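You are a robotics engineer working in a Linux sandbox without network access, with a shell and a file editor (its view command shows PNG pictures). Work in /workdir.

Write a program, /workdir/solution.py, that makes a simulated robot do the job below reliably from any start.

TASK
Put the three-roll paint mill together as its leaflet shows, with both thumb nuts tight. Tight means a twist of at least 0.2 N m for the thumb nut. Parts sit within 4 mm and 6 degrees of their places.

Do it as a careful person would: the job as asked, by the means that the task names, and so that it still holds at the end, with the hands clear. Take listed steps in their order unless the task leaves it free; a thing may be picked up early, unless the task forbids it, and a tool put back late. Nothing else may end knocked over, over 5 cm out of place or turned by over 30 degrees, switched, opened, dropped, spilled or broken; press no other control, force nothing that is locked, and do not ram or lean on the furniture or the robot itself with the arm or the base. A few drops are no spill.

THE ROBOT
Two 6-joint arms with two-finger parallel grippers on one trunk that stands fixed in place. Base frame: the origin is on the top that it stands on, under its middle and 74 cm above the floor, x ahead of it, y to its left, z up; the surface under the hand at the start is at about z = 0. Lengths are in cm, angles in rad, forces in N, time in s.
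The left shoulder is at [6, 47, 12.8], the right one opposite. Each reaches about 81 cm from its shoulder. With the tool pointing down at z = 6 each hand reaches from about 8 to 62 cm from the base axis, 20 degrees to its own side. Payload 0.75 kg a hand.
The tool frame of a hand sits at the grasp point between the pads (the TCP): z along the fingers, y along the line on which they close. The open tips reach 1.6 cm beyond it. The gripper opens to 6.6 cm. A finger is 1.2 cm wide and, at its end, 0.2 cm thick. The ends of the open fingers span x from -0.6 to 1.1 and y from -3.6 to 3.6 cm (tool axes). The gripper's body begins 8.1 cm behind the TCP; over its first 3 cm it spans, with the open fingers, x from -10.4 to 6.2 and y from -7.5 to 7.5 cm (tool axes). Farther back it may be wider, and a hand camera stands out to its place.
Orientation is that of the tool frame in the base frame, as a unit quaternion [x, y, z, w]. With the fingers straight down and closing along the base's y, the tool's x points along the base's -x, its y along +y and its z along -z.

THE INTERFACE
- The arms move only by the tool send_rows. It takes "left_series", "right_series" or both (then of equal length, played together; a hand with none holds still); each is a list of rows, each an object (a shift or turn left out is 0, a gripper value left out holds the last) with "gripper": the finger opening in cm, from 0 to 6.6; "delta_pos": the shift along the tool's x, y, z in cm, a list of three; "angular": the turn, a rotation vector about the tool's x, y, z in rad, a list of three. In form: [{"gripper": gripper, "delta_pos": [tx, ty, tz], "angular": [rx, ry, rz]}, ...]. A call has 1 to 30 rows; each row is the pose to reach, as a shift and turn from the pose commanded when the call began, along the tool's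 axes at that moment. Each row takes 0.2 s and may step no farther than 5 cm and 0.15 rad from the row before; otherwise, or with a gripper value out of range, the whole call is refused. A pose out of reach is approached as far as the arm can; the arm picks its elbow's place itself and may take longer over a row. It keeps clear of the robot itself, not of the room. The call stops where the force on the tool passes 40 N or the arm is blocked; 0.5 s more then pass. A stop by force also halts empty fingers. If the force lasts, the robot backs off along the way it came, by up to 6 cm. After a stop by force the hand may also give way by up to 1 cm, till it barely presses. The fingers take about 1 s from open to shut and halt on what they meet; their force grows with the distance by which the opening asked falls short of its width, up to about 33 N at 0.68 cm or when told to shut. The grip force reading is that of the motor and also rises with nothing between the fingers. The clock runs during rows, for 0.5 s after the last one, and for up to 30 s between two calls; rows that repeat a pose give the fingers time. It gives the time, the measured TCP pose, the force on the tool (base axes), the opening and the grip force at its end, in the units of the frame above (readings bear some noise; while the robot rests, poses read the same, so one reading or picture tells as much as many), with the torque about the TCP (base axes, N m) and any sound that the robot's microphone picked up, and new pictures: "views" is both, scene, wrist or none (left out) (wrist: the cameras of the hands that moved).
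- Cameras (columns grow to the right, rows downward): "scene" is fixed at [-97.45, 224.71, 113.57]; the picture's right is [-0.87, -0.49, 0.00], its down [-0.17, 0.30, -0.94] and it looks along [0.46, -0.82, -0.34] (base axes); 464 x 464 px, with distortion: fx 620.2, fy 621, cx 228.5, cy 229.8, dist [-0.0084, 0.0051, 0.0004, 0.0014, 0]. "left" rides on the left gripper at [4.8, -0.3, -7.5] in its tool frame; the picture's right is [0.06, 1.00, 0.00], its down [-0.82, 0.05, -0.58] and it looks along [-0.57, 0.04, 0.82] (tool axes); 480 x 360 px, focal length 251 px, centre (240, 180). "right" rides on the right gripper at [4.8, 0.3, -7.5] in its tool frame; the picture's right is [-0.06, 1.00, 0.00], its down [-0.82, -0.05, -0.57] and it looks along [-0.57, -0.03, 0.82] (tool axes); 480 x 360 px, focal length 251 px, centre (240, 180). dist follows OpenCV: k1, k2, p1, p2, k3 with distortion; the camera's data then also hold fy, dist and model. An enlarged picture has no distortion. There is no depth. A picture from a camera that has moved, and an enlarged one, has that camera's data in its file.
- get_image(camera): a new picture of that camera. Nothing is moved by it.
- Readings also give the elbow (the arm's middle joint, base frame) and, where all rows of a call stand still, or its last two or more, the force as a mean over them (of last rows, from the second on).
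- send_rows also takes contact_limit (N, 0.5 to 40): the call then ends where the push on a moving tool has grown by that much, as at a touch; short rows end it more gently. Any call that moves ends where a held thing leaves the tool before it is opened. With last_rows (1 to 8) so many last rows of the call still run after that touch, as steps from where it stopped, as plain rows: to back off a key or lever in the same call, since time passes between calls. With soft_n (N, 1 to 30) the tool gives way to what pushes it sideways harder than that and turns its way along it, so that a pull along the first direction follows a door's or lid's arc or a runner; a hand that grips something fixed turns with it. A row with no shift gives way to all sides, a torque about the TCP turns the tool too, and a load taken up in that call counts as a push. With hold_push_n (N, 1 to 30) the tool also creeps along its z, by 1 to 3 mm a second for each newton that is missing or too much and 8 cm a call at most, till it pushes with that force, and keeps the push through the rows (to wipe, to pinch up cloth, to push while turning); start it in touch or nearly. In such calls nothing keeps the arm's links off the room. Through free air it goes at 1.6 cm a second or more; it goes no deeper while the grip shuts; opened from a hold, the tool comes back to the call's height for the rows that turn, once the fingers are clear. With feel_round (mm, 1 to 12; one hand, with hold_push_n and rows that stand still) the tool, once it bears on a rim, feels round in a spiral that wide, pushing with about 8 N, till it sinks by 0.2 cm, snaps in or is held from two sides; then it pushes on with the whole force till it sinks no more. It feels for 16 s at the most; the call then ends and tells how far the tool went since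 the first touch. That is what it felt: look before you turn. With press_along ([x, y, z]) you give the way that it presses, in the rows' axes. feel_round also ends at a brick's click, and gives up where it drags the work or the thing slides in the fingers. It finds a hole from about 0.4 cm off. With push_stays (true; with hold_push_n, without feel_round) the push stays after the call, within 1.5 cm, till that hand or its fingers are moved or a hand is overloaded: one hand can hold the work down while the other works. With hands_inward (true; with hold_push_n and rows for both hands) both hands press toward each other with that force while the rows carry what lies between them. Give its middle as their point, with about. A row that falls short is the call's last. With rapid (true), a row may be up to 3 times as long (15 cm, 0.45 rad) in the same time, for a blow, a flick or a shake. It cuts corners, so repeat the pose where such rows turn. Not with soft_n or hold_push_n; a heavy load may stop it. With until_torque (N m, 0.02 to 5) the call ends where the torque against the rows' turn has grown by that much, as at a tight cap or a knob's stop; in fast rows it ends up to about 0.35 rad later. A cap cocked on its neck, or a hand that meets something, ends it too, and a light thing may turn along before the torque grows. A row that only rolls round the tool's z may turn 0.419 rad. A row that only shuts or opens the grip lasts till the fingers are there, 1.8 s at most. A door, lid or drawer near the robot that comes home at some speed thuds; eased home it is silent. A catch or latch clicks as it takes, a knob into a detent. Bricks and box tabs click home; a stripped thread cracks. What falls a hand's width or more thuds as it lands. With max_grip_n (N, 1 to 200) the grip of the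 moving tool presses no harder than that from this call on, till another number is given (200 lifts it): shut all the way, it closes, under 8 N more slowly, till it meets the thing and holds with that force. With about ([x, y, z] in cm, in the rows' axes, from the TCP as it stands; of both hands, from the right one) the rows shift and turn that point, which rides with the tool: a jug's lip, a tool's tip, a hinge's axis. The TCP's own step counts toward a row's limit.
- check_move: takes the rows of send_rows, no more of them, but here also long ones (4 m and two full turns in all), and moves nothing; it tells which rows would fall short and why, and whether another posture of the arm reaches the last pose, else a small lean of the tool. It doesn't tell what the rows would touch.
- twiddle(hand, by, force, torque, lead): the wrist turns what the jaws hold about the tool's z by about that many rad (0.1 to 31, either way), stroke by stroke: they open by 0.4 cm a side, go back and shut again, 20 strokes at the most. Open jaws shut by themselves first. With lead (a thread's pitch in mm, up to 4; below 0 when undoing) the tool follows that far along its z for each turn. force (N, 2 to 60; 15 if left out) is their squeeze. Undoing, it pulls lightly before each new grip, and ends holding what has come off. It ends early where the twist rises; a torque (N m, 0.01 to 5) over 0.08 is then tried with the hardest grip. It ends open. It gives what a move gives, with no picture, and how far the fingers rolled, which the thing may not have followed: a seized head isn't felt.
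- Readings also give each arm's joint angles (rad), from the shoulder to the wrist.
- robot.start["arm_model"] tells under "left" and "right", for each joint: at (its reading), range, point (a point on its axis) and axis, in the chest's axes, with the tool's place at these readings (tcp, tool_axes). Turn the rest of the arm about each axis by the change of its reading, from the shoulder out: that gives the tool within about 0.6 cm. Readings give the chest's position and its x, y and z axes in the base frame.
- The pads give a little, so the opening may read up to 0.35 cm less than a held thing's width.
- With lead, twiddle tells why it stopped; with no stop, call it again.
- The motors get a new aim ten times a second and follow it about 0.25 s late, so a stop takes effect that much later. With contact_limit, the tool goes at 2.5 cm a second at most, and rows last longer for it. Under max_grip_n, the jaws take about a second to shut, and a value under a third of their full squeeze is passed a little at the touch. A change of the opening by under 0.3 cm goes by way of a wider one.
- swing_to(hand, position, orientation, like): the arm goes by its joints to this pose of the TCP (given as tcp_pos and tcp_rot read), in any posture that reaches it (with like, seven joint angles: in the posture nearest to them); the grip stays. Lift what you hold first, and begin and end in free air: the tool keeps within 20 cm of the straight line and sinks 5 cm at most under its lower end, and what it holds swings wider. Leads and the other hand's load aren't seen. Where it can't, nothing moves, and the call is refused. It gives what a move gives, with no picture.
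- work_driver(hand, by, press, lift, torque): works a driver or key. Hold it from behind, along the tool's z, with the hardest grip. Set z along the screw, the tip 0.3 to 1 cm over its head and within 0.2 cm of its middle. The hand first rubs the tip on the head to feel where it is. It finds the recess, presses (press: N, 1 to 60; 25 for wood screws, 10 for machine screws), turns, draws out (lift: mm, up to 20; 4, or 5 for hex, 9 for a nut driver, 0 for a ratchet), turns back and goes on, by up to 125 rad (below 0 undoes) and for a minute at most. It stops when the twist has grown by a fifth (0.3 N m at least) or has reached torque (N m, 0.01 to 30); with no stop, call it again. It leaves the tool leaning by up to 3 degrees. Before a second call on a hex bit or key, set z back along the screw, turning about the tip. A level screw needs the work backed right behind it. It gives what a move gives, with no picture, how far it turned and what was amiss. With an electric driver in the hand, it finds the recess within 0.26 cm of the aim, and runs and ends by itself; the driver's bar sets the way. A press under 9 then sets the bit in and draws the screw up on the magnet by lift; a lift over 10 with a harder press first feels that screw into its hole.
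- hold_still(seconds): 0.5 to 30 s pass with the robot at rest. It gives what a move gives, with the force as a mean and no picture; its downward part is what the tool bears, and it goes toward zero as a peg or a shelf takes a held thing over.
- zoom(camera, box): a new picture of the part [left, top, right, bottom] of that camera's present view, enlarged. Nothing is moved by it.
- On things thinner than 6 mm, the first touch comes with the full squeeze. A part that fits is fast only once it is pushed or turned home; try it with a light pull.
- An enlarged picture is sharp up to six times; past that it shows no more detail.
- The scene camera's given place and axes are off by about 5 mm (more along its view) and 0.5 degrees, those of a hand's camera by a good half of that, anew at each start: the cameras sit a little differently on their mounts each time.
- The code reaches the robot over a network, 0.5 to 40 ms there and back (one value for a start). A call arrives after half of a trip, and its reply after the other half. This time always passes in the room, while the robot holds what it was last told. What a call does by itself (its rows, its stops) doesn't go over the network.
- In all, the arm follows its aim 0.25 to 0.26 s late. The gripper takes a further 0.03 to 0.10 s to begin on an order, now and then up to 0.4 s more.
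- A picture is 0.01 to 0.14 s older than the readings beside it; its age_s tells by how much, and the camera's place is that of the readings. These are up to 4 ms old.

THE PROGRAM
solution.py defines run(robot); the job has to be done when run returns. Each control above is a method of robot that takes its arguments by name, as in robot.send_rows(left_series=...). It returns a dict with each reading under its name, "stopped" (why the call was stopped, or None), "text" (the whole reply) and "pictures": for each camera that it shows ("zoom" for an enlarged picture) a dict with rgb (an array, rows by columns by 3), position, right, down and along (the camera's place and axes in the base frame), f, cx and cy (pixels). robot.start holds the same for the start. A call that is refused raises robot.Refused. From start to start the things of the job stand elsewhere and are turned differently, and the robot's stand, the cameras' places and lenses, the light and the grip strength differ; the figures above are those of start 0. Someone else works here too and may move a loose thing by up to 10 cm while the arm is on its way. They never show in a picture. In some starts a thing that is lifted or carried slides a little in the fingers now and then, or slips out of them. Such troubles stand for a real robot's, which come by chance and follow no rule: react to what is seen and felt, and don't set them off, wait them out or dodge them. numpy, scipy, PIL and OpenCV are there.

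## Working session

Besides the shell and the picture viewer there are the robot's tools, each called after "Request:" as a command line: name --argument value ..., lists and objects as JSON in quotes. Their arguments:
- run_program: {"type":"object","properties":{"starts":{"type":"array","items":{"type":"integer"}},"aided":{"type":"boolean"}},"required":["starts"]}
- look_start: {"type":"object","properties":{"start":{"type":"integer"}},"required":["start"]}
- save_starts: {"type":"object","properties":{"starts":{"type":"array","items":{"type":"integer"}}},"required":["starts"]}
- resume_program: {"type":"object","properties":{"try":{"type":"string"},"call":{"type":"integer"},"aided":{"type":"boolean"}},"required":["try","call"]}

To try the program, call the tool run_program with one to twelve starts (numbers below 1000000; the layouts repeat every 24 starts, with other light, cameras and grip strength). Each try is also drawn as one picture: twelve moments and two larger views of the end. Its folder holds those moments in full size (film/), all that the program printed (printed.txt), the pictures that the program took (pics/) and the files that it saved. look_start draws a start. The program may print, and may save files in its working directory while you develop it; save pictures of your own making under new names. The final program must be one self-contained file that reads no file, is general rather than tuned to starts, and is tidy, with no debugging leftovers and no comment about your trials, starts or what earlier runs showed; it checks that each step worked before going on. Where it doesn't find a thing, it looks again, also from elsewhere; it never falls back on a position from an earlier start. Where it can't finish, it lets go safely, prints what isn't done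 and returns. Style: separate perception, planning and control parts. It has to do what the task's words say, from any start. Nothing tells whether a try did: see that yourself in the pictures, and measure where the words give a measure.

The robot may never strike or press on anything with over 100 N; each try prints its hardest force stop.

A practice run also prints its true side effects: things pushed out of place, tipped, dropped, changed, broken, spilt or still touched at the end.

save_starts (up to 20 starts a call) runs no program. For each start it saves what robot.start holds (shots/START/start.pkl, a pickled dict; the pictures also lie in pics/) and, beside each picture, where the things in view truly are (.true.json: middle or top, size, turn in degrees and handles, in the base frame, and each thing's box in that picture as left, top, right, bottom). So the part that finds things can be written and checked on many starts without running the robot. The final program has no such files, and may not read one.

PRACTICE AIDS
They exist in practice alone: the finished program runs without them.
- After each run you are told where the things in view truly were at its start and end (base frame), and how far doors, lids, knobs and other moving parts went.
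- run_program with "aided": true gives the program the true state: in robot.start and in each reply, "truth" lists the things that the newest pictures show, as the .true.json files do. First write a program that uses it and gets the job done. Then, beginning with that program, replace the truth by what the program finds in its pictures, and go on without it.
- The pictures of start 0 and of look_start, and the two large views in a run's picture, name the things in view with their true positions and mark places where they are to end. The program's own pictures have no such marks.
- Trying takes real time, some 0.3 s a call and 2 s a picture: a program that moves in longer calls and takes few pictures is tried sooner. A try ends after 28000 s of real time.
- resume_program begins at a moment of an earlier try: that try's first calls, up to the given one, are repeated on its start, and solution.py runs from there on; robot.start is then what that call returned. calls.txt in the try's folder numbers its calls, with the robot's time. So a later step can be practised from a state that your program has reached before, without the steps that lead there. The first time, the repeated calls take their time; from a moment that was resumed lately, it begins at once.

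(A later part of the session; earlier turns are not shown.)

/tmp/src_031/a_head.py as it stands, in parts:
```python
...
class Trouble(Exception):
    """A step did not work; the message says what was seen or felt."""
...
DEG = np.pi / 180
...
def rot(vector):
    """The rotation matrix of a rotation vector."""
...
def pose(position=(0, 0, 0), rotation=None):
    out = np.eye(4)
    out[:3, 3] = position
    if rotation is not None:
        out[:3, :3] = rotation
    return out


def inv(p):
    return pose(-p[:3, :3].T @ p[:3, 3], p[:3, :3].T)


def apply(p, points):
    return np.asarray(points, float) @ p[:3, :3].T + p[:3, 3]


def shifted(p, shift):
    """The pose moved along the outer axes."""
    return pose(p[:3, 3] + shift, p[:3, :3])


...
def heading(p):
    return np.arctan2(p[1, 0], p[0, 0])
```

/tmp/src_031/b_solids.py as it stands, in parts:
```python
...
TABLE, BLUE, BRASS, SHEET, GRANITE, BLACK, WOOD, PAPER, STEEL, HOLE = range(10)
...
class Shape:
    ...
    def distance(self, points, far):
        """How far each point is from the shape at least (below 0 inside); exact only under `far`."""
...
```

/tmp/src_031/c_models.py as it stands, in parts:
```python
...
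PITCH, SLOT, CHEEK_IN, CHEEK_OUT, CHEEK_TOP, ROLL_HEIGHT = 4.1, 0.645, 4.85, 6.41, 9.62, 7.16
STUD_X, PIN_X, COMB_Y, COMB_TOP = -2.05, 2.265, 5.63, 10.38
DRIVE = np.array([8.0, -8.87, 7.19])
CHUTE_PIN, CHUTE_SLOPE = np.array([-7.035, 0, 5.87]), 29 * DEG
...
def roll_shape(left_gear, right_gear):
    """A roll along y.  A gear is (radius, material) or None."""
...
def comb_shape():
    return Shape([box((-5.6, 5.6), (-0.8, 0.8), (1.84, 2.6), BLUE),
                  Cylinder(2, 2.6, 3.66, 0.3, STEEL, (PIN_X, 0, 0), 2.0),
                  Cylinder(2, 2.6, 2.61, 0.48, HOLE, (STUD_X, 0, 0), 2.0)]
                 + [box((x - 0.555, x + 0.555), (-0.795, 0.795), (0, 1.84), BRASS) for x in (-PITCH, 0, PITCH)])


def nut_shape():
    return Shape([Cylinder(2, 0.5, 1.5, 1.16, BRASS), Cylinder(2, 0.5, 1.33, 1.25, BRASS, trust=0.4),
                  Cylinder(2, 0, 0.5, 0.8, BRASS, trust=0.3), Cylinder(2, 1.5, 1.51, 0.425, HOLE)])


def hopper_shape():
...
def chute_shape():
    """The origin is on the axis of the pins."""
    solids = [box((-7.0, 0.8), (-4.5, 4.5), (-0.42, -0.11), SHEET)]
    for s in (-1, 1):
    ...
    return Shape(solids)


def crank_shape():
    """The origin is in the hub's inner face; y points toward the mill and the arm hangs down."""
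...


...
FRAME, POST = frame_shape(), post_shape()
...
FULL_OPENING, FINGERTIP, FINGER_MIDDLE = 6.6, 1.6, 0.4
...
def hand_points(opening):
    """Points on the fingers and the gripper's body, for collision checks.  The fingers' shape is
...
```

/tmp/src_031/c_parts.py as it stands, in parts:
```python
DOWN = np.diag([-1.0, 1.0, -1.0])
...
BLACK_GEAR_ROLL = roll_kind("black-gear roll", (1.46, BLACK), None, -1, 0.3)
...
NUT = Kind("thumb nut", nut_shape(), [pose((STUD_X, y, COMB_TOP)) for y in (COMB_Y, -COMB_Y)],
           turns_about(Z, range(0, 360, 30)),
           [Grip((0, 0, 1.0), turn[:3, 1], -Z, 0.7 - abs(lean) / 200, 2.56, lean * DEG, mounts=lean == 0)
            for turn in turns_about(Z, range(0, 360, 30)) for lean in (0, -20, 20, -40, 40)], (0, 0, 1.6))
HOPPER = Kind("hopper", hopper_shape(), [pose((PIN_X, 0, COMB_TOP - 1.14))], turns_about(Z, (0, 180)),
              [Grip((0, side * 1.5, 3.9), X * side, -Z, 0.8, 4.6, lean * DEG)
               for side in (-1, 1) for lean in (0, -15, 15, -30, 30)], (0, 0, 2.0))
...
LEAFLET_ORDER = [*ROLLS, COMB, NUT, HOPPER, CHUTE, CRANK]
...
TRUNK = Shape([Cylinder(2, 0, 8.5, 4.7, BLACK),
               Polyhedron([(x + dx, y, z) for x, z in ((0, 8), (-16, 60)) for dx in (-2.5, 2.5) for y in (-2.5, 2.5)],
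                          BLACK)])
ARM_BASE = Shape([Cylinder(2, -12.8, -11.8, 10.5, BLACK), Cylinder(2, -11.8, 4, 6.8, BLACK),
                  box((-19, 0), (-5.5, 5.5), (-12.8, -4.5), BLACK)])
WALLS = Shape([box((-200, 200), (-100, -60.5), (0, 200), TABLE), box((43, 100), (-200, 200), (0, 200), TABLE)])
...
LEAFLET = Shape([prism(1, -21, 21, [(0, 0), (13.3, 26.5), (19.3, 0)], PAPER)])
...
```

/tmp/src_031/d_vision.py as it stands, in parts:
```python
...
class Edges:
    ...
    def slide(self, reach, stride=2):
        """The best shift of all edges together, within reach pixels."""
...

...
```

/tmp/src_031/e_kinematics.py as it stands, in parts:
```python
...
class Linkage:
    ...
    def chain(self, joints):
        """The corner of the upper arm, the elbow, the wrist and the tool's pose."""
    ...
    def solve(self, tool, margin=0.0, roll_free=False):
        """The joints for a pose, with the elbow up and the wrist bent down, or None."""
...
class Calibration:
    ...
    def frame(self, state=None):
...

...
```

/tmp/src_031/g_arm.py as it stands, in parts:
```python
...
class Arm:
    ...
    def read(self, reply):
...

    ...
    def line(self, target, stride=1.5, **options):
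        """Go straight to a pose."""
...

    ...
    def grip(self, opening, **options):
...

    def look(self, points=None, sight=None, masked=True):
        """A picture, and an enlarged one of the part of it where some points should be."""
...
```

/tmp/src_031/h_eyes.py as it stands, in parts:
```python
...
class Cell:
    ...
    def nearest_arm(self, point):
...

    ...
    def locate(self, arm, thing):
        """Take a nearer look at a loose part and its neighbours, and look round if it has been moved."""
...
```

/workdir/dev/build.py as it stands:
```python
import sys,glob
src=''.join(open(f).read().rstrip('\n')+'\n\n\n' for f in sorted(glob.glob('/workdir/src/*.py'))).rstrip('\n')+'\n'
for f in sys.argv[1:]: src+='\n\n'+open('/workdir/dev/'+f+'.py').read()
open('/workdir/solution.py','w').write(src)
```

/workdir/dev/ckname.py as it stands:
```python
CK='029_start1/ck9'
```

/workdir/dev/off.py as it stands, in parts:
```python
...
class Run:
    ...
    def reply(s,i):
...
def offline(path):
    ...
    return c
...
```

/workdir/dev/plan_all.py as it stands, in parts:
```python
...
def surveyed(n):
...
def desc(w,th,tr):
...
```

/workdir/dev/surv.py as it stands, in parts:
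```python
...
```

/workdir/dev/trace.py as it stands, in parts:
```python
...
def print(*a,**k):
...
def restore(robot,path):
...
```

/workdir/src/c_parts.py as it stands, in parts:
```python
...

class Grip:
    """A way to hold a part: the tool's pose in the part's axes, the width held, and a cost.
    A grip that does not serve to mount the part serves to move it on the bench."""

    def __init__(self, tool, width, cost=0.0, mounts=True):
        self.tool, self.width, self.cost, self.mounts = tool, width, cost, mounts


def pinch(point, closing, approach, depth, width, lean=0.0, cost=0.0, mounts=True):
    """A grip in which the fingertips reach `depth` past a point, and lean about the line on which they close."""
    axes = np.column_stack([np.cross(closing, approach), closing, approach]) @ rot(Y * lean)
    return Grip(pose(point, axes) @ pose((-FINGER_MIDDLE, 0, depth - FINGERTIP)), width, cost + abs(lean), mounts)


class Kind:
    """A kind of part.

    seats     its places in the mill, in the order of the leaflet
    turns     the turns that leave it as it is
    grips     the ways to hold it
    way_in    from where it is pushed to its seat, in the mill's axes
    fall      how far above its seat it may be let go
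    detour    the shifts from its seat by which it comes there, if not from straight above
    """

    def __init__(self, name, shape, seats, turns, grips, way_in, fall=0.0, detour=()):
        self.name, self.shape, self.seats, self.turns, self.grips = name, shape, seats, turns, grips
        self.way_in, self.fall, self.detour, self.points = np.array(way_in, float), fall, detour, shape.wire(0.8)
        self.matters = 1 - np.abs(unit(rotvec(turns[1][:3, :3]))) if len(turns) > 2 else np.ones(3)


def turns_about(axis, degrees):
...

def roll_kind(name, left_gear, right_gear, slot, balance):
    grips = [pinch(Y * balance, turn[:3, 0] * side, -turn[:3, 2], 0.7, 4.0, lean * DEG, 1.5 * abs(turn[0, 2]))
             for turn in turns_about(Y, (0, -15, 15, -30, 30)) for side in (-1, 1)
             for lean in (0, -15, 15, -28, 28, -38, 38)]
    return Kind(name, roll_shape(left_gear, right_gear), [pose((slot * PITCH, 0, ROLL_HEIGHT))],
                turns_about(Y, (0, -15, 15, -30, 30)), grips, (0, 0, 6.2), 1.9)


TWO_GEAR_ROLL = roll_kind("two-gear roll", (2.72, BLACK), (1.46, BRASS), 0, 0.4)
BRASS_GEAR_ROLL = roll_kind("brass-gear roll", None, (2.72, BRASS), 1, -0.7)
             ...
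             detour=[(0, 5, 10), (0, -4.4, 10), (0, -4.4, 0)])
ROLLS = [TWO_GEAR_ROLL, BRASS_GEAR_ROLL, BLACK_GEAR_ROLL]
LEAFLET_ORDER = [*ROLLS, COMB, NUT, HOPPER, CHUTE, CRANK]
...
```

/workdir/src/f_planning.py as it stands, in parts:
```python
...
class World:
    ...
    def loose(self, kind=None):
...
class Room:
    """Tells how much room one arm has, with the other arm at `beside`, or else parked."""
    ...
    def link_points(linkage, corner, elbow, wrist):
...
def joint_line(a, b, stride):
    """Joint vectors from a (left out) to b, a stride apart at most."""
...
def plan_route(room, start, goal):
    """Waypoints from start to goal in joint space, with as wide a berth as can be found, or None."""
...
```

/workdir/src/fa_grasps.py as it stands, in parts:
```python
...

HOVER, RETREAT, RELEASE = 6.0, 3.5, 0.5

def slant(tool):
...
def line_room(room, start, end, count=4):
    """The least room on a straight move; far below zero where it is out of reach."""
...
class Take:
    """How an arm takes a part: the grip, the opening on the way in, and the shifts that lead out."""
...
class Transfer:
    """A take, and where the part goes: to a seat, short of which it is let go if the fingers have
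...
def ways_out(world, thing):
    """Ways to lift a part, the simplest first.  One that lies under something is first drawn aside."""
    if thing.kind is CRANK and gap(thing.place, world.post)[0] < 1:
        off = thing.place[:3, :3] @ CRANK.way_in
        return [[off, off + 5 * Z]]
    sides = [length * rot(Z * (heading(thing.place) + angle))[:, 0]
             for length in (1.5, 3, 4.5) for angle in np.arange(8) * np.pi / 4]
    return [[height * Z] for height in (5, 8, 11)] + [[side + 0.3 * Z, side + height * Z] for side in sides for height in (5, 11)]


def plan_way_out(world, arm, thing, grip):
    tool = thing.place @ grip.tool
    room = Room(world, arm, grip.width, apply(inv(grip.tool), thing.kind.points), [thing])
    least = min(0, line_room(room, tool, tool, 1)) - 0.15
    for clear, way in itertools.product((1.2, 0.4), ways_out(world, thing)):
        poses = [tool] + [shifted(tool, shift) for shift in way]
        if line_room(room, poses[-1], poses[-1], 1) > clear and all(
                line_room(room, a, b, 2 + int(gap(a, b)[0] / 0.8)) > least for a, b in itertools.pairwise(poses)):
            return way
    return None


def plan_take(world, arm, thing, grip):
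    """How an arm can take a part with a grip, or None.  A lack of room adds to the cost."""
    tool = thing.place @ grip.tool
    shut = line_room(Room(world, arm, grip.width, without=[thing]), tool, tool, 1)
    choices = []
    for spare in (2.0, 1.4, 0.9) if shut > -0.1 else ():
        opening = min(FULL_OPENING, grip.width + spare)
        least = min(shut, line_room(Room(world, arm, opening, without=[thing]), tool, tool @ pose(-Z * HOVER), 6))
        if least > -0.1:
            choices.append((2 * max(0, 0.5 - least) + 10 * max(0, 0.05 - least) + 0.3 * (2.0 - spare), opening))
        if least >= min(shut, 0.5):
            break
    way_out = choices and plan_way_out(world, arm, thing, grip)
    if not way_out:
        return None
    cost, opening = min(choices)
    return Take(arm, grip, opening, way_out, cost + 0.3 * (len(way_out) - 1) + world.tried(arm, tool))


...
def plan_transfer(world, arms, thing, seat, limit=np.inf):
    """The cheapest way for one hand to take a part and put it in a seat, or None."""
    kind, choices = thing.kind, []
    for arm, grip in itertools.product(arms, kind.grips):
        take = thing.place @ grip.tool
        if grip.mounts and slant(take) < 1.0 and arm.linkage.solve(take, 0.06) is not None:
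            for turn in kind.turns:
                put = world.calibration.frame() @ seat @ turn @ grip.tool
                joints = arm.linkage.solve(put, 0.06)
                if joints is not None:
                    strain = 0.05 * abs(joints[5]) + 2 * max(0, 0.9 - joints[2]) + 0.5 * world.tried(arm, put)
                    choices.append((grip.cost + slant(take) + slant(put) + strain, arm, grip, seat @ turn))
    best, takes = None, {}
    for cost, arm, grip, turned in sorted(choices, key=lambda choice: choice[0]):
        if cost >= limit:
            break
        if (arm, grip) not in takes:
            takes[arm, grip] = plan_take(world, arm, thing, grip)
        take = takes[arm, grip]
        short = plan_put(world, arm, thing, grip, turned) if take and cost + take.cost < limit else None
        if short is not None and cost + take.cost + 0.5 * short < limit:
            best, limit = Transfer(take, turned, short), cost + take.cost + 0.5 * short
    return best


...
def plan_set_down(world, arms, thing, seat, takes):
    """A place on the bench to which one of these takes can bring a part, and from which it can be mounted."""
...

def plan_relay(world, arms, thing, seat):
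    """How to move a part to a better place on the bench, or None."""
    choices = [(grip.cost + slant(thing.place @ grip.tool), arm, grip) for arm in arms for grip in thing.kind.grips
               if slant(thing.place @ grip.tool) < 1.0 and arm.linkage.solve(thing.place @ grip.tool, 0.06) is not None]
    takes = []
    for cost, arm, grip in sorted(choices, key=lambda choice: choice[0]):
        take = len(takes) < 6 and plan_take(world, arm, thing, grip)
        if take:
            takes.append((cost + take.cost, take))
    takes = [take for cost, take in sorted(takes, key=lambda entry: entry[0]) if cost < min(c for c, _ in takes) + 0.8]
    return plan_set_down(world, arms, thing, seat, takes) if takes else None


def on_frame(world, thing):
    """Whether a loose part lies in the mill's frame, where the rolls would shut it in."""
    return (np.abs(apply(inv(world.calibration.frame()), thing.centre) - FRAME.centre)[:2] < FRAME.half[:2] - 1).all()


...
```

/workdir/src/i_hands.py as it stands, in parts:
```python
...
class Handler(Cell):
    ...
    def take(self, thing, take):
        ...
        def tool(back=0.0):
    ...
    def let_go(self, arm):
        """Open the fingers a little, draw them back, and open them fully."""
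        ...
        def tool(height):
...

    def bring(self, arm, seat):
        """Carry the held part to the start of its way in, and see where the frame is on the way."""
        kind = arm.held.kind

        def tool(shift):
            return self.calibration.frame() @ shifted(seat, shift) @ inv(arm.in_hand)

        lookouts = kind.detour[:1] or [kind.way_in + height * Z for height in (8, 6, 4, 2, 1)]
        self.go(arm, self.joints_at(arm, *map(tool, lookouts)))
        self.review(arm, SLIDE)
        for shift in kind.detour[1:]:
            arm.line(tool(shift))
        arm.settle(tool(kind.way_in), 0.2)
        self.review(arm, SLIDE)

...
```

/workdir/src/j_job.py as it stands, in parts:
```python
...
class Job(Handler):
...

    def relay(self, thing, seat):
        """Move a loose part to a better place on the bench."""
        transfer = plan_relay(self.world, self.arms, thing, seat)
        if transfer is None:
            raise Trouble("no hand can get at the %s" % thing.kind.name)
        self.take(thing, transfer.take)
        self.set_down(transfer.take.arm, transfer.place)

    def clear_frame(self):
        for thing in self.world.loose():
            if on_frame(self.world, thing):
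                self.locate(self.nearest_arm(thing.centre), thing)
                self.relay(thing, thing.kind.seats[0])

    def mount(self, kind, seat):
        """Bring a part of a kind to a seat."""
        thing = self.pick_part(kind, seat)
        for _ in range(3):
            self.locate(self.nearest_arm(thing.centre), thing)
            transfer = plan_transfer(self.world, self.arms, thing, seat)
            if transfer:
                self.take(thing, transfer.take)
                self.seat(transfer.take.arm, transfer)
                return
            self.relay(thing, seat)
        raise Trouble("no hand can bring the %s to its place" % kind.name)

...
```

```bash
cd /workdir; tail -9 runs/031_start0/trace.txt | cut -c1-200; cat > /tmp/a.py <<'E'
exec(open('/workdir/dev/off.py').read())
R=Run('031_start0'); c=offline('031_start0/ck5'); w=c.world
last=[r for n,k,r in R.log if 'left_joint angles' in r][-1]
for a in c.arms: a.read(last)
nut=min(w.loose(NUT),key=lambda t:np.linalg.norm(t.centre-(49.7,-2.7,1)))
arm=c.left; arm.held=nut; nut.held=True; arm.in_hand=pose((0.4,0,1.6+0.3),DOWN)
room=c.room(arm); print(arm.tool[:3,3],arm.joints,room(arm.joints),arm.opening)
for goal in (arm.parking,arm.linkage.solve(pose((20,10,7),DOWN))):
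    t=time.time(); r=plan_route(room,arm.joints,goal); print(np.array(r),time.time()-t,room(goal))
    print([round(room(q),1) for a,b in itertools.pairwise([arm.joints]+r) for q in joint_line(a,b,3)])
E
python3 /tmp/a.py
```

```text
    r=f(self,*a,**k)
  File "solution.py", line 1824, in set_down
    self.go(arm, self.joints_at(arm, tool(5), tool(3)))
    ~~~~~~~^^^^^^^^^^^^^^^^^^^^^^^^^^^^^^^^^^^^^^^^^^^^
  File "solution.py", line 1559, in go
    raise Trouble("there is no free way for the %s arm" % arm.hand)
<run_path>.Trouble: there is no free way for the left arm

361 >>> cpu 42
[49.27 -1.64 10.31] [-0.82  1.01  0.38 -0.09  1.39 -2.91] 1.9240113730549018 2.27
[[ 0.   -0.22  1.51  0.    1.85  0.  ]] 0.7224907875061035 4.0
[np.float64(1.6), np.float64(1.3), np.float64(1.2), np.float64(1.6), np.float64(2.0), np.float64(2.4), np.float64(2.8), np.float64(3.2), np.float64(3.5), np.float64(3.8), 4.0, 4.0, 4.0, 4.0, 4.0, 4.0, 4.0, 4.0, 4.0, 4.0, 4.0, 4.0, 4.0, 4.0, 4.0, 4.0, 4.0, 4.0, 4.0, 4.0, 4.0, 4.0, 4.0, 4.0, 4.0]
[[-1.21  0.32  1.39 -0.02  1.45 -1.74]
 [-1.21  0.24  1.81  0.    1.1  -1.21]] 0.7601845264434814 4.0
[np.float64(1.7), np.float64(1.4), np.float64(1.1), np.float64(1.5), np.float64(1.8), np.float64(1.9), np.float64(2.0), np.float64(1.8), np.float64(1.7), np.float64(1.5), np.float64(1.6), np.float64(1.4), np.float64(1.2), np.float64(1.1), np.float64(1.3), np.float64(1.8), np.float64(2.4), np.float64(2.5), np.float64(2.6), np.float64(3.5), 4.0, 4.0, 4.0, 4.0, np.float64(3.6), np.float64(3.7), np.float64(3.8), np.float64(3.9), 4.0, 4.0]
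```

```bash
cd /workdir; cat dev/ck.sh dev/res.py; grep CHECKPOINT runs/031_start0/trace.txt | head -3; cat dev/plan_all.py
```

```text
#!/bin/bash
# dev/ck.sh RUN N [extra tails] : build a solution.py that goes on from a checkpoint
echo "CK='$1/ck$2'" > /workdir/dev/ckname.py; r=$1; n=$2; shift; shift
cd /workdir; python3 dev/build.py rec trace ckname res "$@"; grep "CHECKPOINT ${n%c} " runs/$r/trace.txt
@recorded
def run(robot):
    c=restore(robot,CK); c.finish()
66 CHECKPOINT 0 call 66
66 CHECKPOINT 0 call 66
131 CHECKPOINT 1 call 131
exec(open('/workdir/dev/surv.py').read())
class R0:
    def __init__(s,st): s.start=st
def surveyed(n):
    f=f'/tmp/w{n}.pkl'; R,w,S,T=load_survey('025_start'+n); c=Cell(R0(R.reply(0))); c.calibration.state=w.calibration.state; w=c.world; w.frame_found=True
    if not os.path.exists(f):
        c.survey(S); pickle.dump(([(t.kind.name,t.place) for t in w.things],w.post,w.leaflet,w.clutter.__dict__),open(f,'wb'))
    th,w.post,w.leaflet,cd=pickle.load(open(f,'rb')); w.things=[Thing(KINDS[k],p) for k,p in th]; w.clutter=Clutter.__new__(Clutter); w.clutter.__dict__=cd
    return c,w,T
def desc(w,th,tr):
    t=tr.take; tool=th.place@t.grip.tool; P=apply(tool,hand_points(round(t.opening,1))); cd=w.clutter.distance(P).min()
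    return '%s%d/%d%s%s%s%s'%(t.arm.hand[0],np.degrees(slant(tool)),np.degrees(slant((tr.seat if tr.seat is not None else tr.place)@t.grip.tool)),'s%.1f'%tr.short if tr.short else '','' if t.cost<0.1 else '!%.1f'%t.cost,'c%.1f'%cd if cd<0.6 else '','w' if len(t.way_out)>1 and th.kind is not CRANK else '')
if __name__=='__main__' and 'plan_all' in sys.argv[0]:
  for n in sys.argv[1:]:
    c,w,T=surveyed(n); out=[]; t0=time.time()
    for th in w.loose():
        if on_frame(w,th):
            tr=plan_relay(w,c.arms,th,th.kind.seats[0]); out.append('CLEAR:'+(desc(w,th,tr)+str(tr.place[:2,3].round()) if tr else 'NONE'))
            if tr: th.place=tr.place
    for k in LEAFLET_ORDER:
        for seat in k.seats:
            ths=w.loose(k); trs=[(plan_transfer(w,c.arms,th,seat),th) for th in ths]; trs=[x for x in trs if x[0]] or trs
            tr,th=trs[0]
            if tr is None:
                tr=plan_relay(w,c.arms,th,seat)
                if tr is None: out.append('NONE:%s%s'%(k.name,th.place[:2,3].round())); th.seat=seat; continue
                out.append('RELAY:'+k.name[:5]+desc(w,th,tr)+str(tr.place[:2,3].round())); th.place=tr.place; tr=plan_transfer(w,c.arms,th,seat)
            out.append(desc(w,th,tr)); th.seat=tr.seat
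    print(n,' '.join(out),'%.0fs'%(time.time()-t0),flush=True)
```

```bash
cd /workdir; cat > dev/x_end.py <<'E'
@recorded
def run(robot):
    c=restore(robot,CK); w=c.world; th=w.loose(BLACK_GEAR_ROLL)[0]; arm=c.left
    def grips():
        yield [pinch((0,-5.95,0),X*s,-Z,0.5,1.2,l*DEG) for s in(-1,1) for l in (15,-15)],2.6
        yield [pinch((0,7.13,1.46),Y*s,-Z,0.75,0.79,0) for s in(-1,1)],1.8
        yield [pinch((0,7.13,0),X*s,-Z,0.5,2.92,0) for s in(-1,1)],4.2
    for gs,op in grips():
        c.locate(arm,th)
        gs=[g for g in gs if arm.linkage.solve(th.place@g.tool,0.1) is not None]
        g=max(gs,key=lambda g:th.kind.shape.distance(apply(g.tool,hand_points(op)),3).min()-0.01*abs(arm.linkage.solve(th.place@g.tool)[5]))
        try:
            place=th.place.copy()
            c.take(th,Take(arm,g,op,[1.0*Z],0))
            t0=arm.tool
            for h in (1,3,6):
                arm.line(shifted(t0,h*Z),stride=0.8); arm.look(); print('h',h,arm.tool[:3,3],'w',arm.opening,_t(th.kind.name),arm.reply['left_wrist_force'],arm.reply['left_wrist_torque'])
            arm.line(shifted(t0,(3,0,6)),stride=2); arm.line(shifted(t0,(0,0,6)),stride=2);arm.look(); print('moved',arm.opening,_t(th.kind.name))
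            arm.line(shifted(t0,-0.8*Z),stride=0.8); c.let_go(arm); th.place=place
        except Trouble as e:
            print(e); 
            if arm.held: c.let_go(arm)
E
dev/ck.sh 031_start0 0 x_end
```

```text
66 CHECKPOINT 0 call 66
66 CHECKPOINT 0 call 66
```

Request:
resume_program --try "031_start0" --call 66 --aided true

```text
start 0: the program ran to its end; ended at 225 s after 100 calls; force stops 0; side effects: none; picture: runs/033_start0/film.png
truly, at the start (base frame, cm): two-gear roll middle [34.9, 17.5, 3.4], turned -90.0 degrees; brass-gear roll middle [16.3, 6.5, 2.3], turned -59.0 degrees; black-gear roll middle [20.3, 23.2, 2.0], turned -116.0 degrees; bearing comb middle [14.8, -24.5, 1.9], turned -96.0 degrees; bearing comb middle [46.4, -25.5, 1.9], turned -5.0 degrees; steel hopper middle [33.6, -22.6, 2.0], turned -108.0 degrees; steel apron chute middle [45.0, -43.0, 0.9], turned 86.0 degrees; roll mill crank middle [33.4, -34.0, 5.1], turned 90.0 degrees; thumb nut middle [49.7, -2.7, 0.8], turned 137.0 degrees; thumb nut middle [25.7, -23.3, 0.8], turned 88.0 degrees; piston middle [32.4, 32.5, 4.1], turned -90.0 degrees; palm knob middle [23.9, 34.0, 1.2], turned 90.0 degrees; steel barrel middle [33.4, 40.5, 3.1], turned -90.0 degrees; leaflet middle [64.8, -10.5, 13.3], turned -90.0 degrees; brass screw cap middle [24.4, 41.0, 0.8], turned 90.0 degrees
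truly, at the end (base frame, cm): two-gear roll middle [34.9, 17.5, 3.4], turned -90.0 degrees; brass-gear roll middle [16.3, 6.5, 2.3], turned -59.0 degrees; black-gear roll middle [19.8, 23.7, 2.0], turned -115.0 degrees; bearing comb middle [14.8, -24.5, 1.9], turned -96.0 degrees; bearing comb middle [46.4, -25.5, 1.9], turned -5.0 degrees; steel hopper middle [33.6, -22.6, 2.0], turned -108.0 degrees; steel apron chute middle [45.0, -43.0, 0.9], turned 86.0 degrees; roll mill crank middle [33.4, -34.0, 5.1], turned 90.0 degrees; palm knob middle [23.9, 34.0, 1.2], turned 90.0 degrees; piston middle [32.4, 32.5, 4.1], turned -90.0 degrees; brass screw cap middle [24.4, 41.0, 0.8], turned 90.0 degrees; steel barrel middle [33.4, 40.5, 3.1], turned -90.0 degrees; brass nozzle middle [23.9, 69.2, 2.9], turned -90.0 degrees; leaflet middle [59.8, 53.0, 13.3], turned -90.0 degrees
89 h 1 [17.28 16.66  4.63] w 1.15 [20.2, 23.4, 2.6] y-116 t12 [-0.1, 1.2, -7.1] [-0.23, 0.02, -0.04]
91 h 3 [17.24 16.64  6.66] w 1.15 [20.1, 23.2, 3.5] y-116 t21 [-0.1, 1.0, -8.1] [-0.26, 0.0, 0.0]
93 h 6 [17.26 16.67  9.7 ] w 1.15 [19.7, 22.5, 5.0] y-116 t36 [-0.7, -0.3, -7.7] [-0.28, -0.01, 0.04]
96 moved 1.15 [20.0, 22.0, 5.1] y-117 t37
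121 h 1 [23.26 28.82  5.98] w 0.76 [19.9, 23.7, 3.4] y-117 t8 [-0.2, 0.1, -8.3] [0.17, -0.12, 0.06]
123 h 3 [23.28 28.85  7.92] w 0.76 [19.9, 23.7, 5.4] y-117 t8 [-0.9, 0.1, -8.6] [0.21, -0.21, 0.05]
125 h 6 [23.25 28.95 10.95] w 0.76 [19.8, 23.7, 8.3] y-117 t7 [0.5, 0.2, -8.0] [0.2, -0.15, -0.03]
128 moved 0.76 [20.2, 23.4, 8.7] y-117 t7
154 h 1 [22.71 28.78  4.86] w 2.59 [19.7, 23.8, 2.8] y-116 t12 [-1.3, -0.8, -7.2] [0.08, -0.1, -0.01]
156 h 3 [22.71 28.76  6.93] w 2.59 [19.8, 24.1, 3.7] y-116 t22 [-1.4, -0.6, -7.0] [0.07, -0.16, 0.07]
158 h 6 [22.75 28.91  9.76] w 2.59 [20.3, 25.0, 4.8] y-116 t38 [0.5, 1.6, -6.8] [0.06, -0.03, -0.01]
161 moved 2.59 [20.8, 24.7, 5.0] y-116 t40
166 cpu 7
```

```bash
cd /workdir
python3 - <<'E'
def sub(f,a,b,n=1):
    s=open(f).read(); assert s.count(a)>=1,(f,a); open(f,'w').write(s.replace(a,b) if n==0 else s.replace(a,b,n))
f='src/c_parts.py'
s=open(f).read()
old=s[s.index('class Grip:'):s.index('class Kind:')]
new='''class Grip:
    """A way to hold a part.

    tool     the tool's pose in the part's axes
    width    what the fingers hold between them
    mounts   whether the part can be mounted so, or only moved on the bench
    spare    how much wider than that the fingers may be open
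    droop    how far the part's far end may sink
    """

    def __init__(self, tool, width, cost=0.0, mounts=True, spare=2.0, droop=0.0):
        self.tool, self.width, self.cost, self.mounts, self.spare, self.droop = tool, width, cost, mounts, spare, droop


def pinch(point, closing, approach, depth, width, lean=0.0, cost=0.0, **more):
    """A grip in which the fingertips reach `depth` past a point, and lean about the line on which they close."""
    axes = np.column_stack([np.cross(closing, approach), closing, approach]) @ rot(Y * lean)
    return Grip(pose(point, axes) @ pose((-FINGER_MIDDLE, 0, depth - FINGERTIP)), width, cost + abs(lean), **more)


'''
s=s.replace(old,new)
s=s.replace('''             for lean in (0, -15, 15, -28, 28, -38, 38)]
''','''             for lean in (0, -15, 15, -28, 28, -38, 38)]
    grips += [pinch(apply(turn, (aside, end * 7.135, 0)), Y * side, -turn[:3, 2], 0.2 if aside else -0.7, 0.79,
                    cost=1.5 + abs(turn[0, 2]), mounts=False, spare=1.4, droop=2.0)
              for end, gear in ((1, left_gear), (-1, right_gear)) if gear for side in (-1, 1)
              for turn in turns_about(Y, (0, -10, 10, -20, 20, -35, 35)) for aside in (0, -1.2, 1.2)]
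''')
open(f,'w').write(s)
f='src/fa_grasps.py'
sub(f,"for height in (5, 8, 11)] + [[side + 0.3 * Z, side + height * Z] for side in sides for height in (5, 11)]",
      "for height in (5, 8, 11, 14)]\n            + [[side + 0.3 * Z, side + height * Z] for side in sides for height in (5, 13)])")
sub(f,"    return [[height * Z]","    return ([[height * Z]")
sub(f,"if line_room(room, poses[-1], poses[-1], 1) > clear and all(","if line_room(room, poses[-1], poses[-1], 1) > clear + grip.droop and all(")
sub(f,"for spare in (2.0, 1.4, 0.9) if shut > -0.1 else ():","for spare in (spare for spare in (2.0, 1.4, 0.9) if spare <= grip.spare and shut > -0.1):")
E
ls /tmp/w*.pkl; python3 dev/plan_all.py 3 10 15 4 9
```

```text
/tmp/w0.pkl
/tmp/w1.pkl
/tmp/w10.pkl
/tmp/w14.pkl
/tmp/w15.pkl
/tmp/w16.pkl
/tmp/w19.pkl
/tmp/w2.pkl
/tmp/w3.pkl
/tmp/w4.pkl
/tmp/w5.pkl
/tmp/w9.pkl
3 CLEAR:NONE l0/14!0.8c0.3 r3/0s1.6 NONE:black-gear roll[32. -5.] r0/0 r0/0 r0/0!0.4 r0/0!0.5 r0/0 r1/29 r0/0!0.7 3s
10 CLEAR:r3/0!0.2[  8. -23.] l0/14 l18/14s1.7 r0/29s0.3 r0/0 r0/0 r0/0!0.4 r0/0!0.4 r0/0!0.2 r0/29 r0/0!0.7 4s
15 CLEAR:r10/10!0.7[ 24. -27.] l13/14!0.4c0.5 r15/0s1.7c0.6 r0/29s0.2 r0/0 r14/14!0.3w r0/0!0.4 r0/0!0.8 r1/0 r0/29 r0/0!0.7 2s
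4 l14/21!0.5c0.3 r4/14s1.0 RELAY:blackl0/0!0.5w[10. -1.] r14/14s1.0 r14/14 r0/0 r0/0!0.4 r0/0!0.5 NONE:hopper[47. -9.] r0/29 r0/0!0.7 3s
9 l15/14!0.8c0.3 r2/0s1.6!0.4 l14/14s1.0!0.2 r0/0 r0/0 l0/0!0.5 r0/0!0.4 r1/0 r0/29 r0/0!0.7 4s
```

```bash
cd /workdir; cat > /tmp/a.py <<'E'
exec(open('/workdir/dev/plan_all.py').read())
def why(c,arm,th,g,op=None):
    w=c.world; tool=th.place@g.tool; q=arm.linkage.solve(tool,0.06)
    if q is None: return 'reach'
    room=Room(w,arm,op or g.width+0.9,without=[th]); corner,elbow,wrist,t=arm.linkage.chain(q)
    P=apply(t,room.points); L=room.link_points(arm.linkage,corner,elbow,wrist)
    names={k.shape:k.name for k in LEAFLET_ORDER}; names.update({FRAME:'frame',LEAFLET:'leaf',WALLS:'wall',POST:'post',TRUNK:'trunk',ARM_BASE:'base'})
    d=[(round(s.distance(apply(i,P),4).min(),2),names[s],room.points[s.distance(apply(i,P),4).argmin()].round(1).tolist()) for s,i,_ in room.obstacles]+[(round((s.distance(apply(i,L),9)-room.LINK_RADII).min(),2),'L'+names[s],0) for s,i,_ in room.obstacles]+[(round(w.clutter.distance(P).min(),2),'clutter',0)]
    return min(d)
if __name__=='__main__':
    c,w,T=surveyed('4')
    print(w.leaflet[:3,3],w.calibration.state[:3])
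    for k in LEAFLET_ORDER[:5]:
        for th,seat in zip(w.loose(k),k.seats): th.seat=seat
    th=w.loose(HOPPER)[0]; print(th.place[:3,3],heading(th.place)/DEG)
    for arm in c.arms:
        for g in HOPPER.grips: print(arm.hand,round(g.cost,2),why(c,arm,th,g))
E
python3 /tmp/a.py; cp /tmp/a.py dev/why.py
```

```text
[ 54.76 -10.36   0.16] [33.75 -8.54  0.01]
[47.21 -8.88 -0.08] -12.840484363474504
left 0.0 reach
left 0.26 reach
left 0.26 reach
left 0.52 reach
left 0.52 reach
left 0.0 reach
left 0.26 reach
left 0.26 reach
left 0.52 reach
left 0.52 reach
right 0.0 (np.float64(-0.53), 'frame', [1.8, 4.8, -2.4])
right 0.26 (np.float64(-0.13), 'frame', [2.1, 5.1, -3.0])
right 0.26 reach
right 0.52 (np.float64(-0.77), 'frame', [2.8, 4.1, -4.7])
right 0.52 reach
right 0.0 (np.float64(-0.24), 'frame', [-2.1, -5.1, -3.0])
right 0.26 reach
right 0.26 (np.float64(-0.6), 'frame', [-1.8, -5.3, -3.3])
right 0.52 reach
right 0.52 (np.float64(-0.36), 'frame', [0.6, -5.3, -3.3])
```

```bash
cd /workdir; python3 - <<'E'
def sub(f,a,b,n=1):
    s=open(f).read(); assert s.count(a)>=1,(f,a); open(f,'w').write(s.replace(a,b) if n==0 else s.replace(a,b,n))
f='src/c_parts.py'
s=open(f).read()
old=s[s.index('class Grip:'):s.index('def pinch(')]
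new='''SLIDES, LIFTS, MOUNTS = range(3)


class Grip:
    """A way to hold a part.

    tool    the tool's pose in the part's axes
    width   what the fingers hold between them
    use     whether it only slides the part, also lifts it, or also mounts it
    spare   how much wider the fingers may be open
    droop   how far the part's far end may sink
    """

    def __init__(self, tool, width, cost=0.0, use=MOUNTS, spare=2.0, droop=0.0):
        self.tool, self.width, self.cost, self.use, self.spare, self.droop = tool, width, cost, use, spare, droop


'''
s=s.replace(old,new)
old=s[s.index('def roll_kind('):s.index('ROLLS = [')]
new='''SIDES, LEANS = (-1, 1), np.array([0, -15, 15, -30, 30]) * DEG


def roll_grips(left_gear, right_gear, balance):
    """A roll is held round its body.  Where the fingers can't get round that, it is lifted by the
    faces of a gear, or slid by a spindle."""
    for turn, side in itertools.product(turns_about(Y, (0, -15, 15, -30, 30)), SIDES):
        across, down, cost = turn[:3, 0] * side, -turn[:3, 2], 1.5 * abs(turn[0, 2])
        for lean in (0, -15, 15, -28, 28, -38, 38):
            yield pinch(Y * balance, across, down, 0.7, 4.0, lean * DEG, cost)
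        for end, gear in zip(SIDES, (right_gear, left_gear)):
            yield pinch(Y * end * 2.8, across, down, 0.7, 4.0, 0.0, cost + 1.0, use=LIFTS)
            for aside in (0, -1.2, 1.2) if gear else ():
                yield pinch(apply(turn, (aside, end * 7.135, 0)), Y * side, down, 0.2 if aside else -0.7, 0.79,
                            0.0, cost + 1.5, use=LIFTS, spare=1.4, droop=2.0)
            for lean in (15, 30):
                yield pinch(Y * end * (7.135 if gear else 5.95), across, down, 0.5, 2 * gear[0] if gear else 1.2,
                            lean * side * end * DEG, cost, use=SLIDES)


def comb_grips():
    for side, lean in itertools.product(SIDES, LEANS):
        for x in (2.1, -2.05):
            yield pinch((x, 0, 2.25), Y * side, -Z, 0.38, 1.6, lean, 0.5 * (side * x < 0) + 0.6 * (x > 0))
        for x in (-4.1, 0, 4.1):
            yield pinch((x, 0, 2.25), Y * side, -Z, 0.8, 1.6, lean, 0.2 * abs(x), use=LIFTS)


def nut_grips():
    for turn, lean in itertools.product(turns_about(Z, range(0, 360, 30)), (0, -20, 20, -40, 40)):
        yield pinch((0, 0, 1.0), turn[:3, 1], -Z, 0.7 - abs(lean) / 200, 2.56, lean * DEG, use=LIFTS if lean else MOUNTS)


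def hopper_grips():
    """Across its top, or else by one wall."""
    for side, lean in itertools.product(SIDES, LEANS):
        yield pinch((0, side * 1.5, 3.9), X * side, -Z, 0.8, 4.6, lean)
        for wall in SIDES:
            slope = rot(Y * wall * 0.2)
            yield pinch((0, wall * 4.23, 3.5), Y * side, -Z, 0.5, 0.24, lean, 1.0)
            yield pinch((wall * 2.08, 0, 3.5), slope[:, 0] * side, -slope[:, 2], 0.5, 0.23, lean, 1.0, use=LIFTS, spare=1.4)


def chute_grips():
    for side, lean, wall, x in itertools.product(SIDES, LEANS, SIDES, (-3.8, -6, -1.2)):
        yield pinch((x, wall * 4.36, 0.7), Y * side, -Z, 0.5, 0.28, lean, 0.2 * abs(x + 3.8), use=MOUNTS if x == -3.8 else LIFTS)


def crank_grips():
    for side, lean in itertools.product(SIDES, LEANS[:3]):
        yield pinch((0, -1.0, 0), X * side, -Z, 0.6, 2.2, lean, 0.5 * (side < 0))


def roll_kind(name, left_gear, right_gear, slot, balance):
    return Kind(name, roll_shape(left_gear, right_gear), [pose((slot * PITCH, 0, ROLL_HEIGHT))],
                turns_about(Y, (0, -15, 15, -30, 30)), roll_grips(left_gear, right_gear, balance), (0, 0, 6.2), 1.9)


TWO_GEAR_ROLL = roll_kind("two-gear roll", (2.72, BLACK), (1.46, BRASS), 0, 0.4)
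BRASS_GEAR_ROLL = roll_kind("brass-gear roll", None, (2.72, BRASS), 1, -0.7)
BLACK_GEAR_ROLL = roll_kind("black-gear roll", (1.46, BLACK), None, -1, 0.3)
COMB = Kind("bearing comb", comb_shape(), [pose((0, y, COMB_TOP - 2.6)) for y in (COMB_Y, -COMB_Y)], [pose()],
            comb_grips(), (0, 0, 2.6), 0.5)
NUT = Kind("thumb nut", nut_shape(), [pose((STUD_X, y, COMB_TOP)) for y in (COMB_Y, -COMB_Y)],
           turns_about(Z, range(0, 360, 30)), nut_grips(), (0, 0, 1.6))
HOPPER = Kind("hopper", hopper_shape(), [pose((PIN_X, 0, COMB_TOP - 1.14))], turns_about(Z, (0, 180)),
              hopper_grips(), (0, 0, 2.0))
CHUTE = Kind("apron chute", chute_shape(), [pose(CHUTE_PIN, rot(-Y * CHUTE_SLOPE))], [pose()], chute_grips(), (0, 0, 3.3))
CRANK = Kind("crank", crank_shape(), [pose(DRIVE)], [pose()], crank_grips(), (0, -2.9, 0),
             detour=[(0, 5, 10), (0, -4.4, 10), (0, -4.4, 0)])
'''
s=s.replace(old,new).replace("= name, shape, seats, turns, grips","= name, shape, seats, turns, list(grips)")
open(f,'w').write(s)
f='src/fa_grasps.py'
sub(f,'if grip.mounts and','if grip.use == MOUNTS and')
sub(f,'''def plan_take(world, arm, thing, grip):
    """How an arm can take a part with a grip, or None.  A lack of room adds to the cost."""''','''def plan_take(world, arm, thing, grip, lifting=True):
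    """How an arm can take a part with a grip, or None.  A lack of room adds to the cost."""''')
sub(f,'way_out = choices and plan_way_out(world, arm, thing, grip)','way_out = choices and (plan_way_out(world, arm, thing, grip) if lifting else [SKIM * Z])')
sub(f,'HOVER, RETREAT, RELEASE = 6.0, 3.5, 0.5','HOVER, RETREAT, RELEASE, SKIM = 6.0, 3.5, 0.5, 0.5')
s=open(f).read()
old=s[s.index('def plan_relay('):s.index('def on_frame(')]
new='''def handy_takes(world, arms, thing, lifting=True):
    """The best few takes of a part, with any grip."""
    choices = [(grip.cost + slant(thing.place @ grip.tool), arm, grip) for arm in arms for grip in thing.kind.grips
               if grip.use >= lifting and slant(thing.place @ grip.tool) < 1.0
               and arm.linkage.solve(thing.place @ grip.tool, 0.06) is not None]
    takes = []
    for cost, arm, grip in sorted(choices, key=lambda choice: choice[0]):
        take = len(takes) < 8 and plan_take(world, arm, thing, grip, lifting)
        if take:
            takes.append((cost + take.cost, take))
    return [take for cost, take in sorted(takes, key=lambda entry: entry[0]) if cost < min(c for c, _ in takes) + 0.8]


def plan_relay(world, arms, thing, seat):
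    """How to carry a part to a better place on the bench, or None."""
    takes = handy_takes(world, arms, thing)
    return plan_set_down(world, arms, thing, seat, takes) if takes else None


def plan_slide(world, arms, thing):
    """How to slide a part a little way, to where it can be lifted, or None."""
    takes, before, middle = handy_takes(world, arms, thing, False), thing.place, pose(thing.centre)
    rooms = [Room(world, take.arm, take.opening, apply(inv(take.grip.tool), thing.kind.points), [thing]) for take in takes]
    best, limit = None, 2.0
    for length, way, yaw in itertools.product((2, 3.5, 5), np.arange(8) * np.pi / 4, LEANS):
        place = shifted(middle @ pose(rotation=rot(Z * yaw)) @ inv(middle) @ before, length * rot(Z * way)[:, 0])
        for take, room in zip(takes, rooms):
            start, end = (shifted(one, SKIM * Z) @ take.grip.tool for one in (before, place))
            if line_room(room, start, end, 6) > min(0.2, line_room(room, start, start, 1) - 0.1) \\
                    and line_room(room, end, end, 1) > 0.3:
                thing.place = place
                cost = min([onward.cost for onward in handy_takes(world, arms, thing)], default=np.inf)
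                thing.place = before
                if cost + 0.1 * length + abs(yaw) < limit:
                    best, limit = Transfer(take, place=place), cost + 0.1 * length + abs(yaw)
                break
        if limit < 0.1 * length + 0.5:
            break
    return best


'''
open(f,'w').write(s.replace(old,new))
f='src/j_job.py'
s=open(f).read()
old=s[s.index('    def relay('):s.index('    def mount(')]
new='''    def relay(self, thing, seat):
        """Carry a loose part to a better place on the bench, or else slide it to where it can be lifted."""
        carried = plan_relay(self.world, self.arms, thing, seat)
        transfer = carried or plan_slide(self.world, self.arms, thing)
        if transfer is None:
            raise Trouble("no hand can get at the %s" % thing.kind.name)
        self.take(thing, transfer.take)
        (self.set_down if carried else self.slide)(transfer.take.arm, transfer.place)

    def clear_frame(self):
        for thing in self.world.loose():
            for _ in range(3):
                if on_frame(self.world, thing):
                    self.locate(self.nearest_arm(thing.centre), thing)
                    self.relay(thing, thing.kind.seats[0])

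'''
open(f,'w').write(s.replace(old,new))
sub('src/i_hands.py','''    def bring(self''','''    def slide(self, arm, place):
        """Slide the held part along its support."""
        arm.line(shifted(place, SKIM * Z) @ inv(arm.in_hand), stride=0.6)
        arm.line(place @ inv(arm.in_hand))
        self.let_go(arm)

    def bring(self''')
sub('dev/plan_all.py','''            tr=plan_relay(w,c.arms,th,th.kind.seats[0]); out''','''            tr=plan_relay(w,c.arms,th,th.kind.seats[0])
            if tr is None:
                tr=plan_slide(w,c.arms,th); out.append('SLIDE:'+(desc(w,th,tr)+str((tr.place-th.place)[:2,3].round(1))+'%d'%((heading(tr.place)-heading(th.place))/DEG) if tr else 'NONE'))
                if tr: th.place=tr.place; tr=plan_relay(w,c.arms,th,th.kind.seats[0])
            out''')
E
cat > /tmp/a.py <<'E'
exec(open('/workdir/dev/off.py').read())
for k in LEAFLET_ORDER:
    d=np.array([k.shape.distance(apply(g.tool,hand_points(round(min(6.6,g.width+0.9),1))),3).min() for g in k.grips]); u=np.array([g.use for g in k.grips])
    print(k.name,len(d),[(int(m),d[u==m].min().round(2)) for m in set(u)])
E
python3 /tmp/a.py; python3 dev/plan_all.py 3 10 15 4 9
```

```text
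two-gear roll 190 [(0, np.float64(0.36)), (1, np.float64(-0.03)), (2, np.float64(0.39))]
brass-gear roll 160 [(0, np.float64(-0.45)), (1, np.float64(-0.03)), (2, np.float64(0.39))]
black-gear roll 160 [(0, np.float64(-0.45)), (1, np.float64(-0.03)), (2, np.float64(0.39))]
bearing comb 50 [(1, np.float64(0.42)), (2, np.float64(0.42))]
thumb nut 60 [(1, np.float64(0.45)), (2, np.float64(0.45))]
hopper 50 [(1, np.float64(0.41)), (2, np.float64(0.31))]
apron chute 60 [(1, np.float64(0.09)), (2, np.float64(0.09))]
crank 6 [(2, np.float64(0.46))]
3 SLIDE:NONE CLEAR:NONE l0/14!0.8c0.3 r3/0s1.6 NONE:black-gear roll[32. -5.] r0/0 r0/0 r0/0!0.4 r0/0!0.5 r0/0 r1/29 r0/0!0.7 6s
10 CLEAR:r3/0!0.2[  8. -23.] l0/14 l18/14s1.7 r0/29s0.3 r0/0 r0/0 r0/0!0.4 r0/0!0.4 r0/0!0.2 r0/29 r0/0!0.7 3s
15 CLEAR:r15/14!0.2[ 24. -27.] l13/14!0.4c0.5 r15/0s1.7c0.6 r0/29s0.2 r0/0 r14/14!0.3w r0/0!0.4 r0/0!0.8 r1/0 r0/29 r0/0!0.7 3s
4 l14/21!0.5c0.3 r4/14s1.0 RELAY:blackl0/0!0.5w[10. -1.] r14/14s1.0 r14/14 r0/0 r0/0!0.4 r0/0!0.5 r0/0!0.4 r0/29 r0/0!0.7 3s
9 l15/14!0.8c0.3 r2/0s1.6!0.4 l14/14s1.0!0.2 r0/0 r0/0 l0/0!0.5 r0/0!0.4 r1/0 r0/29 r0/0!0.7 4s
```

```bash
cd /workdir; sed -i 's/                            lean \* side \* end \* DEG, cost, use=SLIDES)/                            -lean * side * end * DEG, cost, use=SLIDES)/' src/c_parts.py; python3 /tmp/a.py | head -3; python3 dev/plan_all.py 3 0 1 2 5 14 16 19
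```

```text
two-gear roll 190 [(0, np.float64(0.36)), (1, np.float64(-0.03)), (2, np.float64(0.39))]
brass-gear roll 160 [(0, np.float64(0.36)), (1, np.float64(-0.03)), (2, np.float64(0.39))]
black-gear roll 160 [(0, np.float64(0.39)), (1, np.float64(-0.03)), (2, np.float64(0.39))]
3 SLIDE:NONE CLEAR:NONE l0/14!0.8c0.3 r3/0s1.6 NONE:black-gear roll[32. -5.] r0/0 r0/0 r0/0!0.4 r0/0!0.5 r0/0 r1/29 r0/0!0.7 11s
0 l14/14!0.6c0.4 r2/0s1.7 l0/29s0.2 r0/0 r0/0 r0/0!0.4 RELAY:thumbr19/19!0.6[  8. -18.] r0/0!0.4 r1/0 r0/29 r0/0!0.7 2s
1 l13/14!0.3c0.5 l18/14s1.8 l0/29s0.2!0.2c0.4 r0/0 r0/0 l0/0!0.5 r0/0!0.4 r0/0 r0/29 r0/0!0.7 3s
2 r2/0 RELAY:brassl2/0[10.  1.] r14/14s1.0 r1/29s0.2 r0/0 r0/0 r0/0!0.4 r0/0!0.4 r1/0!0.2 r0/29 r0/0!0.7 3s
5 l0/14!0.5c0.4 r4/0s1.6 l15/29s0.3!0.7 r0/0 r0/0 r0/0!0.4 r0/0!0.5 r0/0 r0/29!0.3w r0/0!0.7 3s
14 l1/14 r12/21s1.2 l15/14s1.0!0.6 r0/0 r0/0 r0/0!0.4 r0/0!0.5 r0/0 r0/29 r0/0!0.7 2s
16 l15/14!0.3c0.5 r15/0s1.6!0.3w l0/29s0.3!0.3c0.5 r0/0 RELAY:bearil14/14!0.3w[12.  0.] r0/0 r0/0!0.4 r0/0!0.5 r1/0 r0/29 r0/0!0.7 2s
19 l2/14 l21/14s1.7!0.3c0.6 l1/29s0.3 l0/0 r0/0 r0/0!0.5 r0/0!0.4 r1/0 r0/29 r0/0!0.7 2s
```

```bash
cd /workdir; cat > /tmp/a.py <<'E'
__name__='x'
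exec(open('/workdir/dev/why.py').read())
c,w,T=surveyed('3'); th=w.loose(BLACK_GEAR_ROLL)[0]; F=w.calibration.frame(); loc=inv(F)@th.place
print(loc[:3,3],loc[:3,1],loc[:3,2])
for t in handy_takes(w,c.arms,th,False): print(t.arm.hand,t.grip.use,t.grip.width,t.opening,t.cost,apply(t.grip.tool,(0.4,0,1.6)))
res=[(why(c,c.right,th,g),g.use,g.width) for g in th.kind.grips]; print(sorted([r for r in res if r[0]!='reach'],reverse=True)[:8])
for dx,dy,yaw in ((-2,0,0),(-2,0,15),(-2.5,1,15),(-1.4,1.4,15),(-2.5,2.5,15),(0,2,15),(-3,1.2,14)):
    m=pose(th.centre); b=th.place; th.place=shifted(m@pose(rotation=rot(Z*yaw*DEG))@inv(m)@b,(dx,dy,0))
    print(dx,dy,yaw,FRAME.distance(apply(inv(F)@shifted(th.place,0.5*Z),th.kind.points),3).min().round(2),[round(t.cost,1) for t in handy_takes(w,c.arms,th)]); th.place=b
E
python3 /tmp/a.py
```

```text
[-1.   -1.09  2.83] [ 0.97 -0.24  0.03] [-0.03  0.01  1.  ]
left 0 1.2 2.1 0.33 [ 0.   -5.82 -0.48]
right 0 1.2 2.1 0.33 [ 0.   -5.82 -0.48]
left 0 1.2 3.2 0.5086479925078748 [ 0.   -5.82 -0.48]
right 0 1.2 3.2 0.5086479925078748 [ 0.   -5.82 -0.48]
right 0 1.2 3.2 0.544924772982835 [-0.12 -5.82 -0.47]
left 0 1.2 3.2 0.5449247729828421 [-0.12 -5.82 -0.47]
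right 0 1.2 2.1 0.623161707084174 [-0.12 -5.82 -0.47]
left 0 1.2 2.1 0.6231617070842024 [-0.12 -5.82 -0.47]
[((np.float64(0.53), 'frame', [2.3, 3.6, -3.3]), 0, 1.2), ((np.float64(0.5), 'frame', [-0.6, -3.6, -3.3]), 0, 1.2), ((np.float64(0.42), 'frame', [0.6, 3.6, -3.3]), 0, 1.2), ((np.float64(0.42), 'frame', [-0.6, -3.6, -3.3]), 0, 1.2), ((np.float64(0.39), 'frame', [2.3, 3.6, -3.3]), 0, 1.2), ((np.float64(0.37), 'frame', [1.6, -2.9, -2.0]), 0, 1.2), ((np.float64(0.32), 'frame', [-2.2, -3.6, -3.3]), 0, 1.2), ((np.float64(-0.15), 'frame', [-1.5, 2.8, -1.7]), 0, 1.2)]
-2 0 0 0.2 [np.float64(1.6), np.float64(1.6)]
-2 0 15 0.2 [0.3, np.float64(0.3), np.float64(0.9), np.float64(0.9), np.float64(1.0)]
-2.5 1 15 0.13 [0.2, 0.2, 0.3, 0.3, np.float64(0.6), 0.6]
-1.4 1.4 15 0.2 [np.float64(1.8), np.float64(2.0)]
-2.5 2.5 15 0.15 [0.3, 0.3, 0.5, 0.2, np.float64(0.9), np.float64(0.4)]
0 2 15 0.2 []
-3 1.2 14 -0.08 [0.2, 0.2, 0.2, 0.2, np.float64(0.3), np.float64(0.3)]
```

```bash
cd /workdir; python3 - <<'E'
def sub(f,a,b,n=1):
    s=open(f).read(); assert s.count(a)>=1,(f,a); open(f,'w').write(s.replace(a,b) if n==0 else s.replace(a,b,n))
sub('src/fa_grasps.py',"start, end = (shifted(one, SKIM * Z) @ take.grip.tool for one in (before, place))","start, end = (shifted(one, 2 * SKIM * Z) @ take.grip.tool for one in (before, place))")
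E
python3 dev/plan_all.py 3; python3 dev/build.py rec trace; python3 -c "import solution"
```

```text
3 SLIDE:l16/16!0.3[-2.  -0.1]15 CLEAR:r1/0!0.3[ 10. -13.] l0/14!0.8c0.3 r3/0s1.6 r0/29s0.3 r0/0 r0/0 r0/0!0.4 r0/0!0.5 r0/0 r1/29 r0/0!0.7 10s
```

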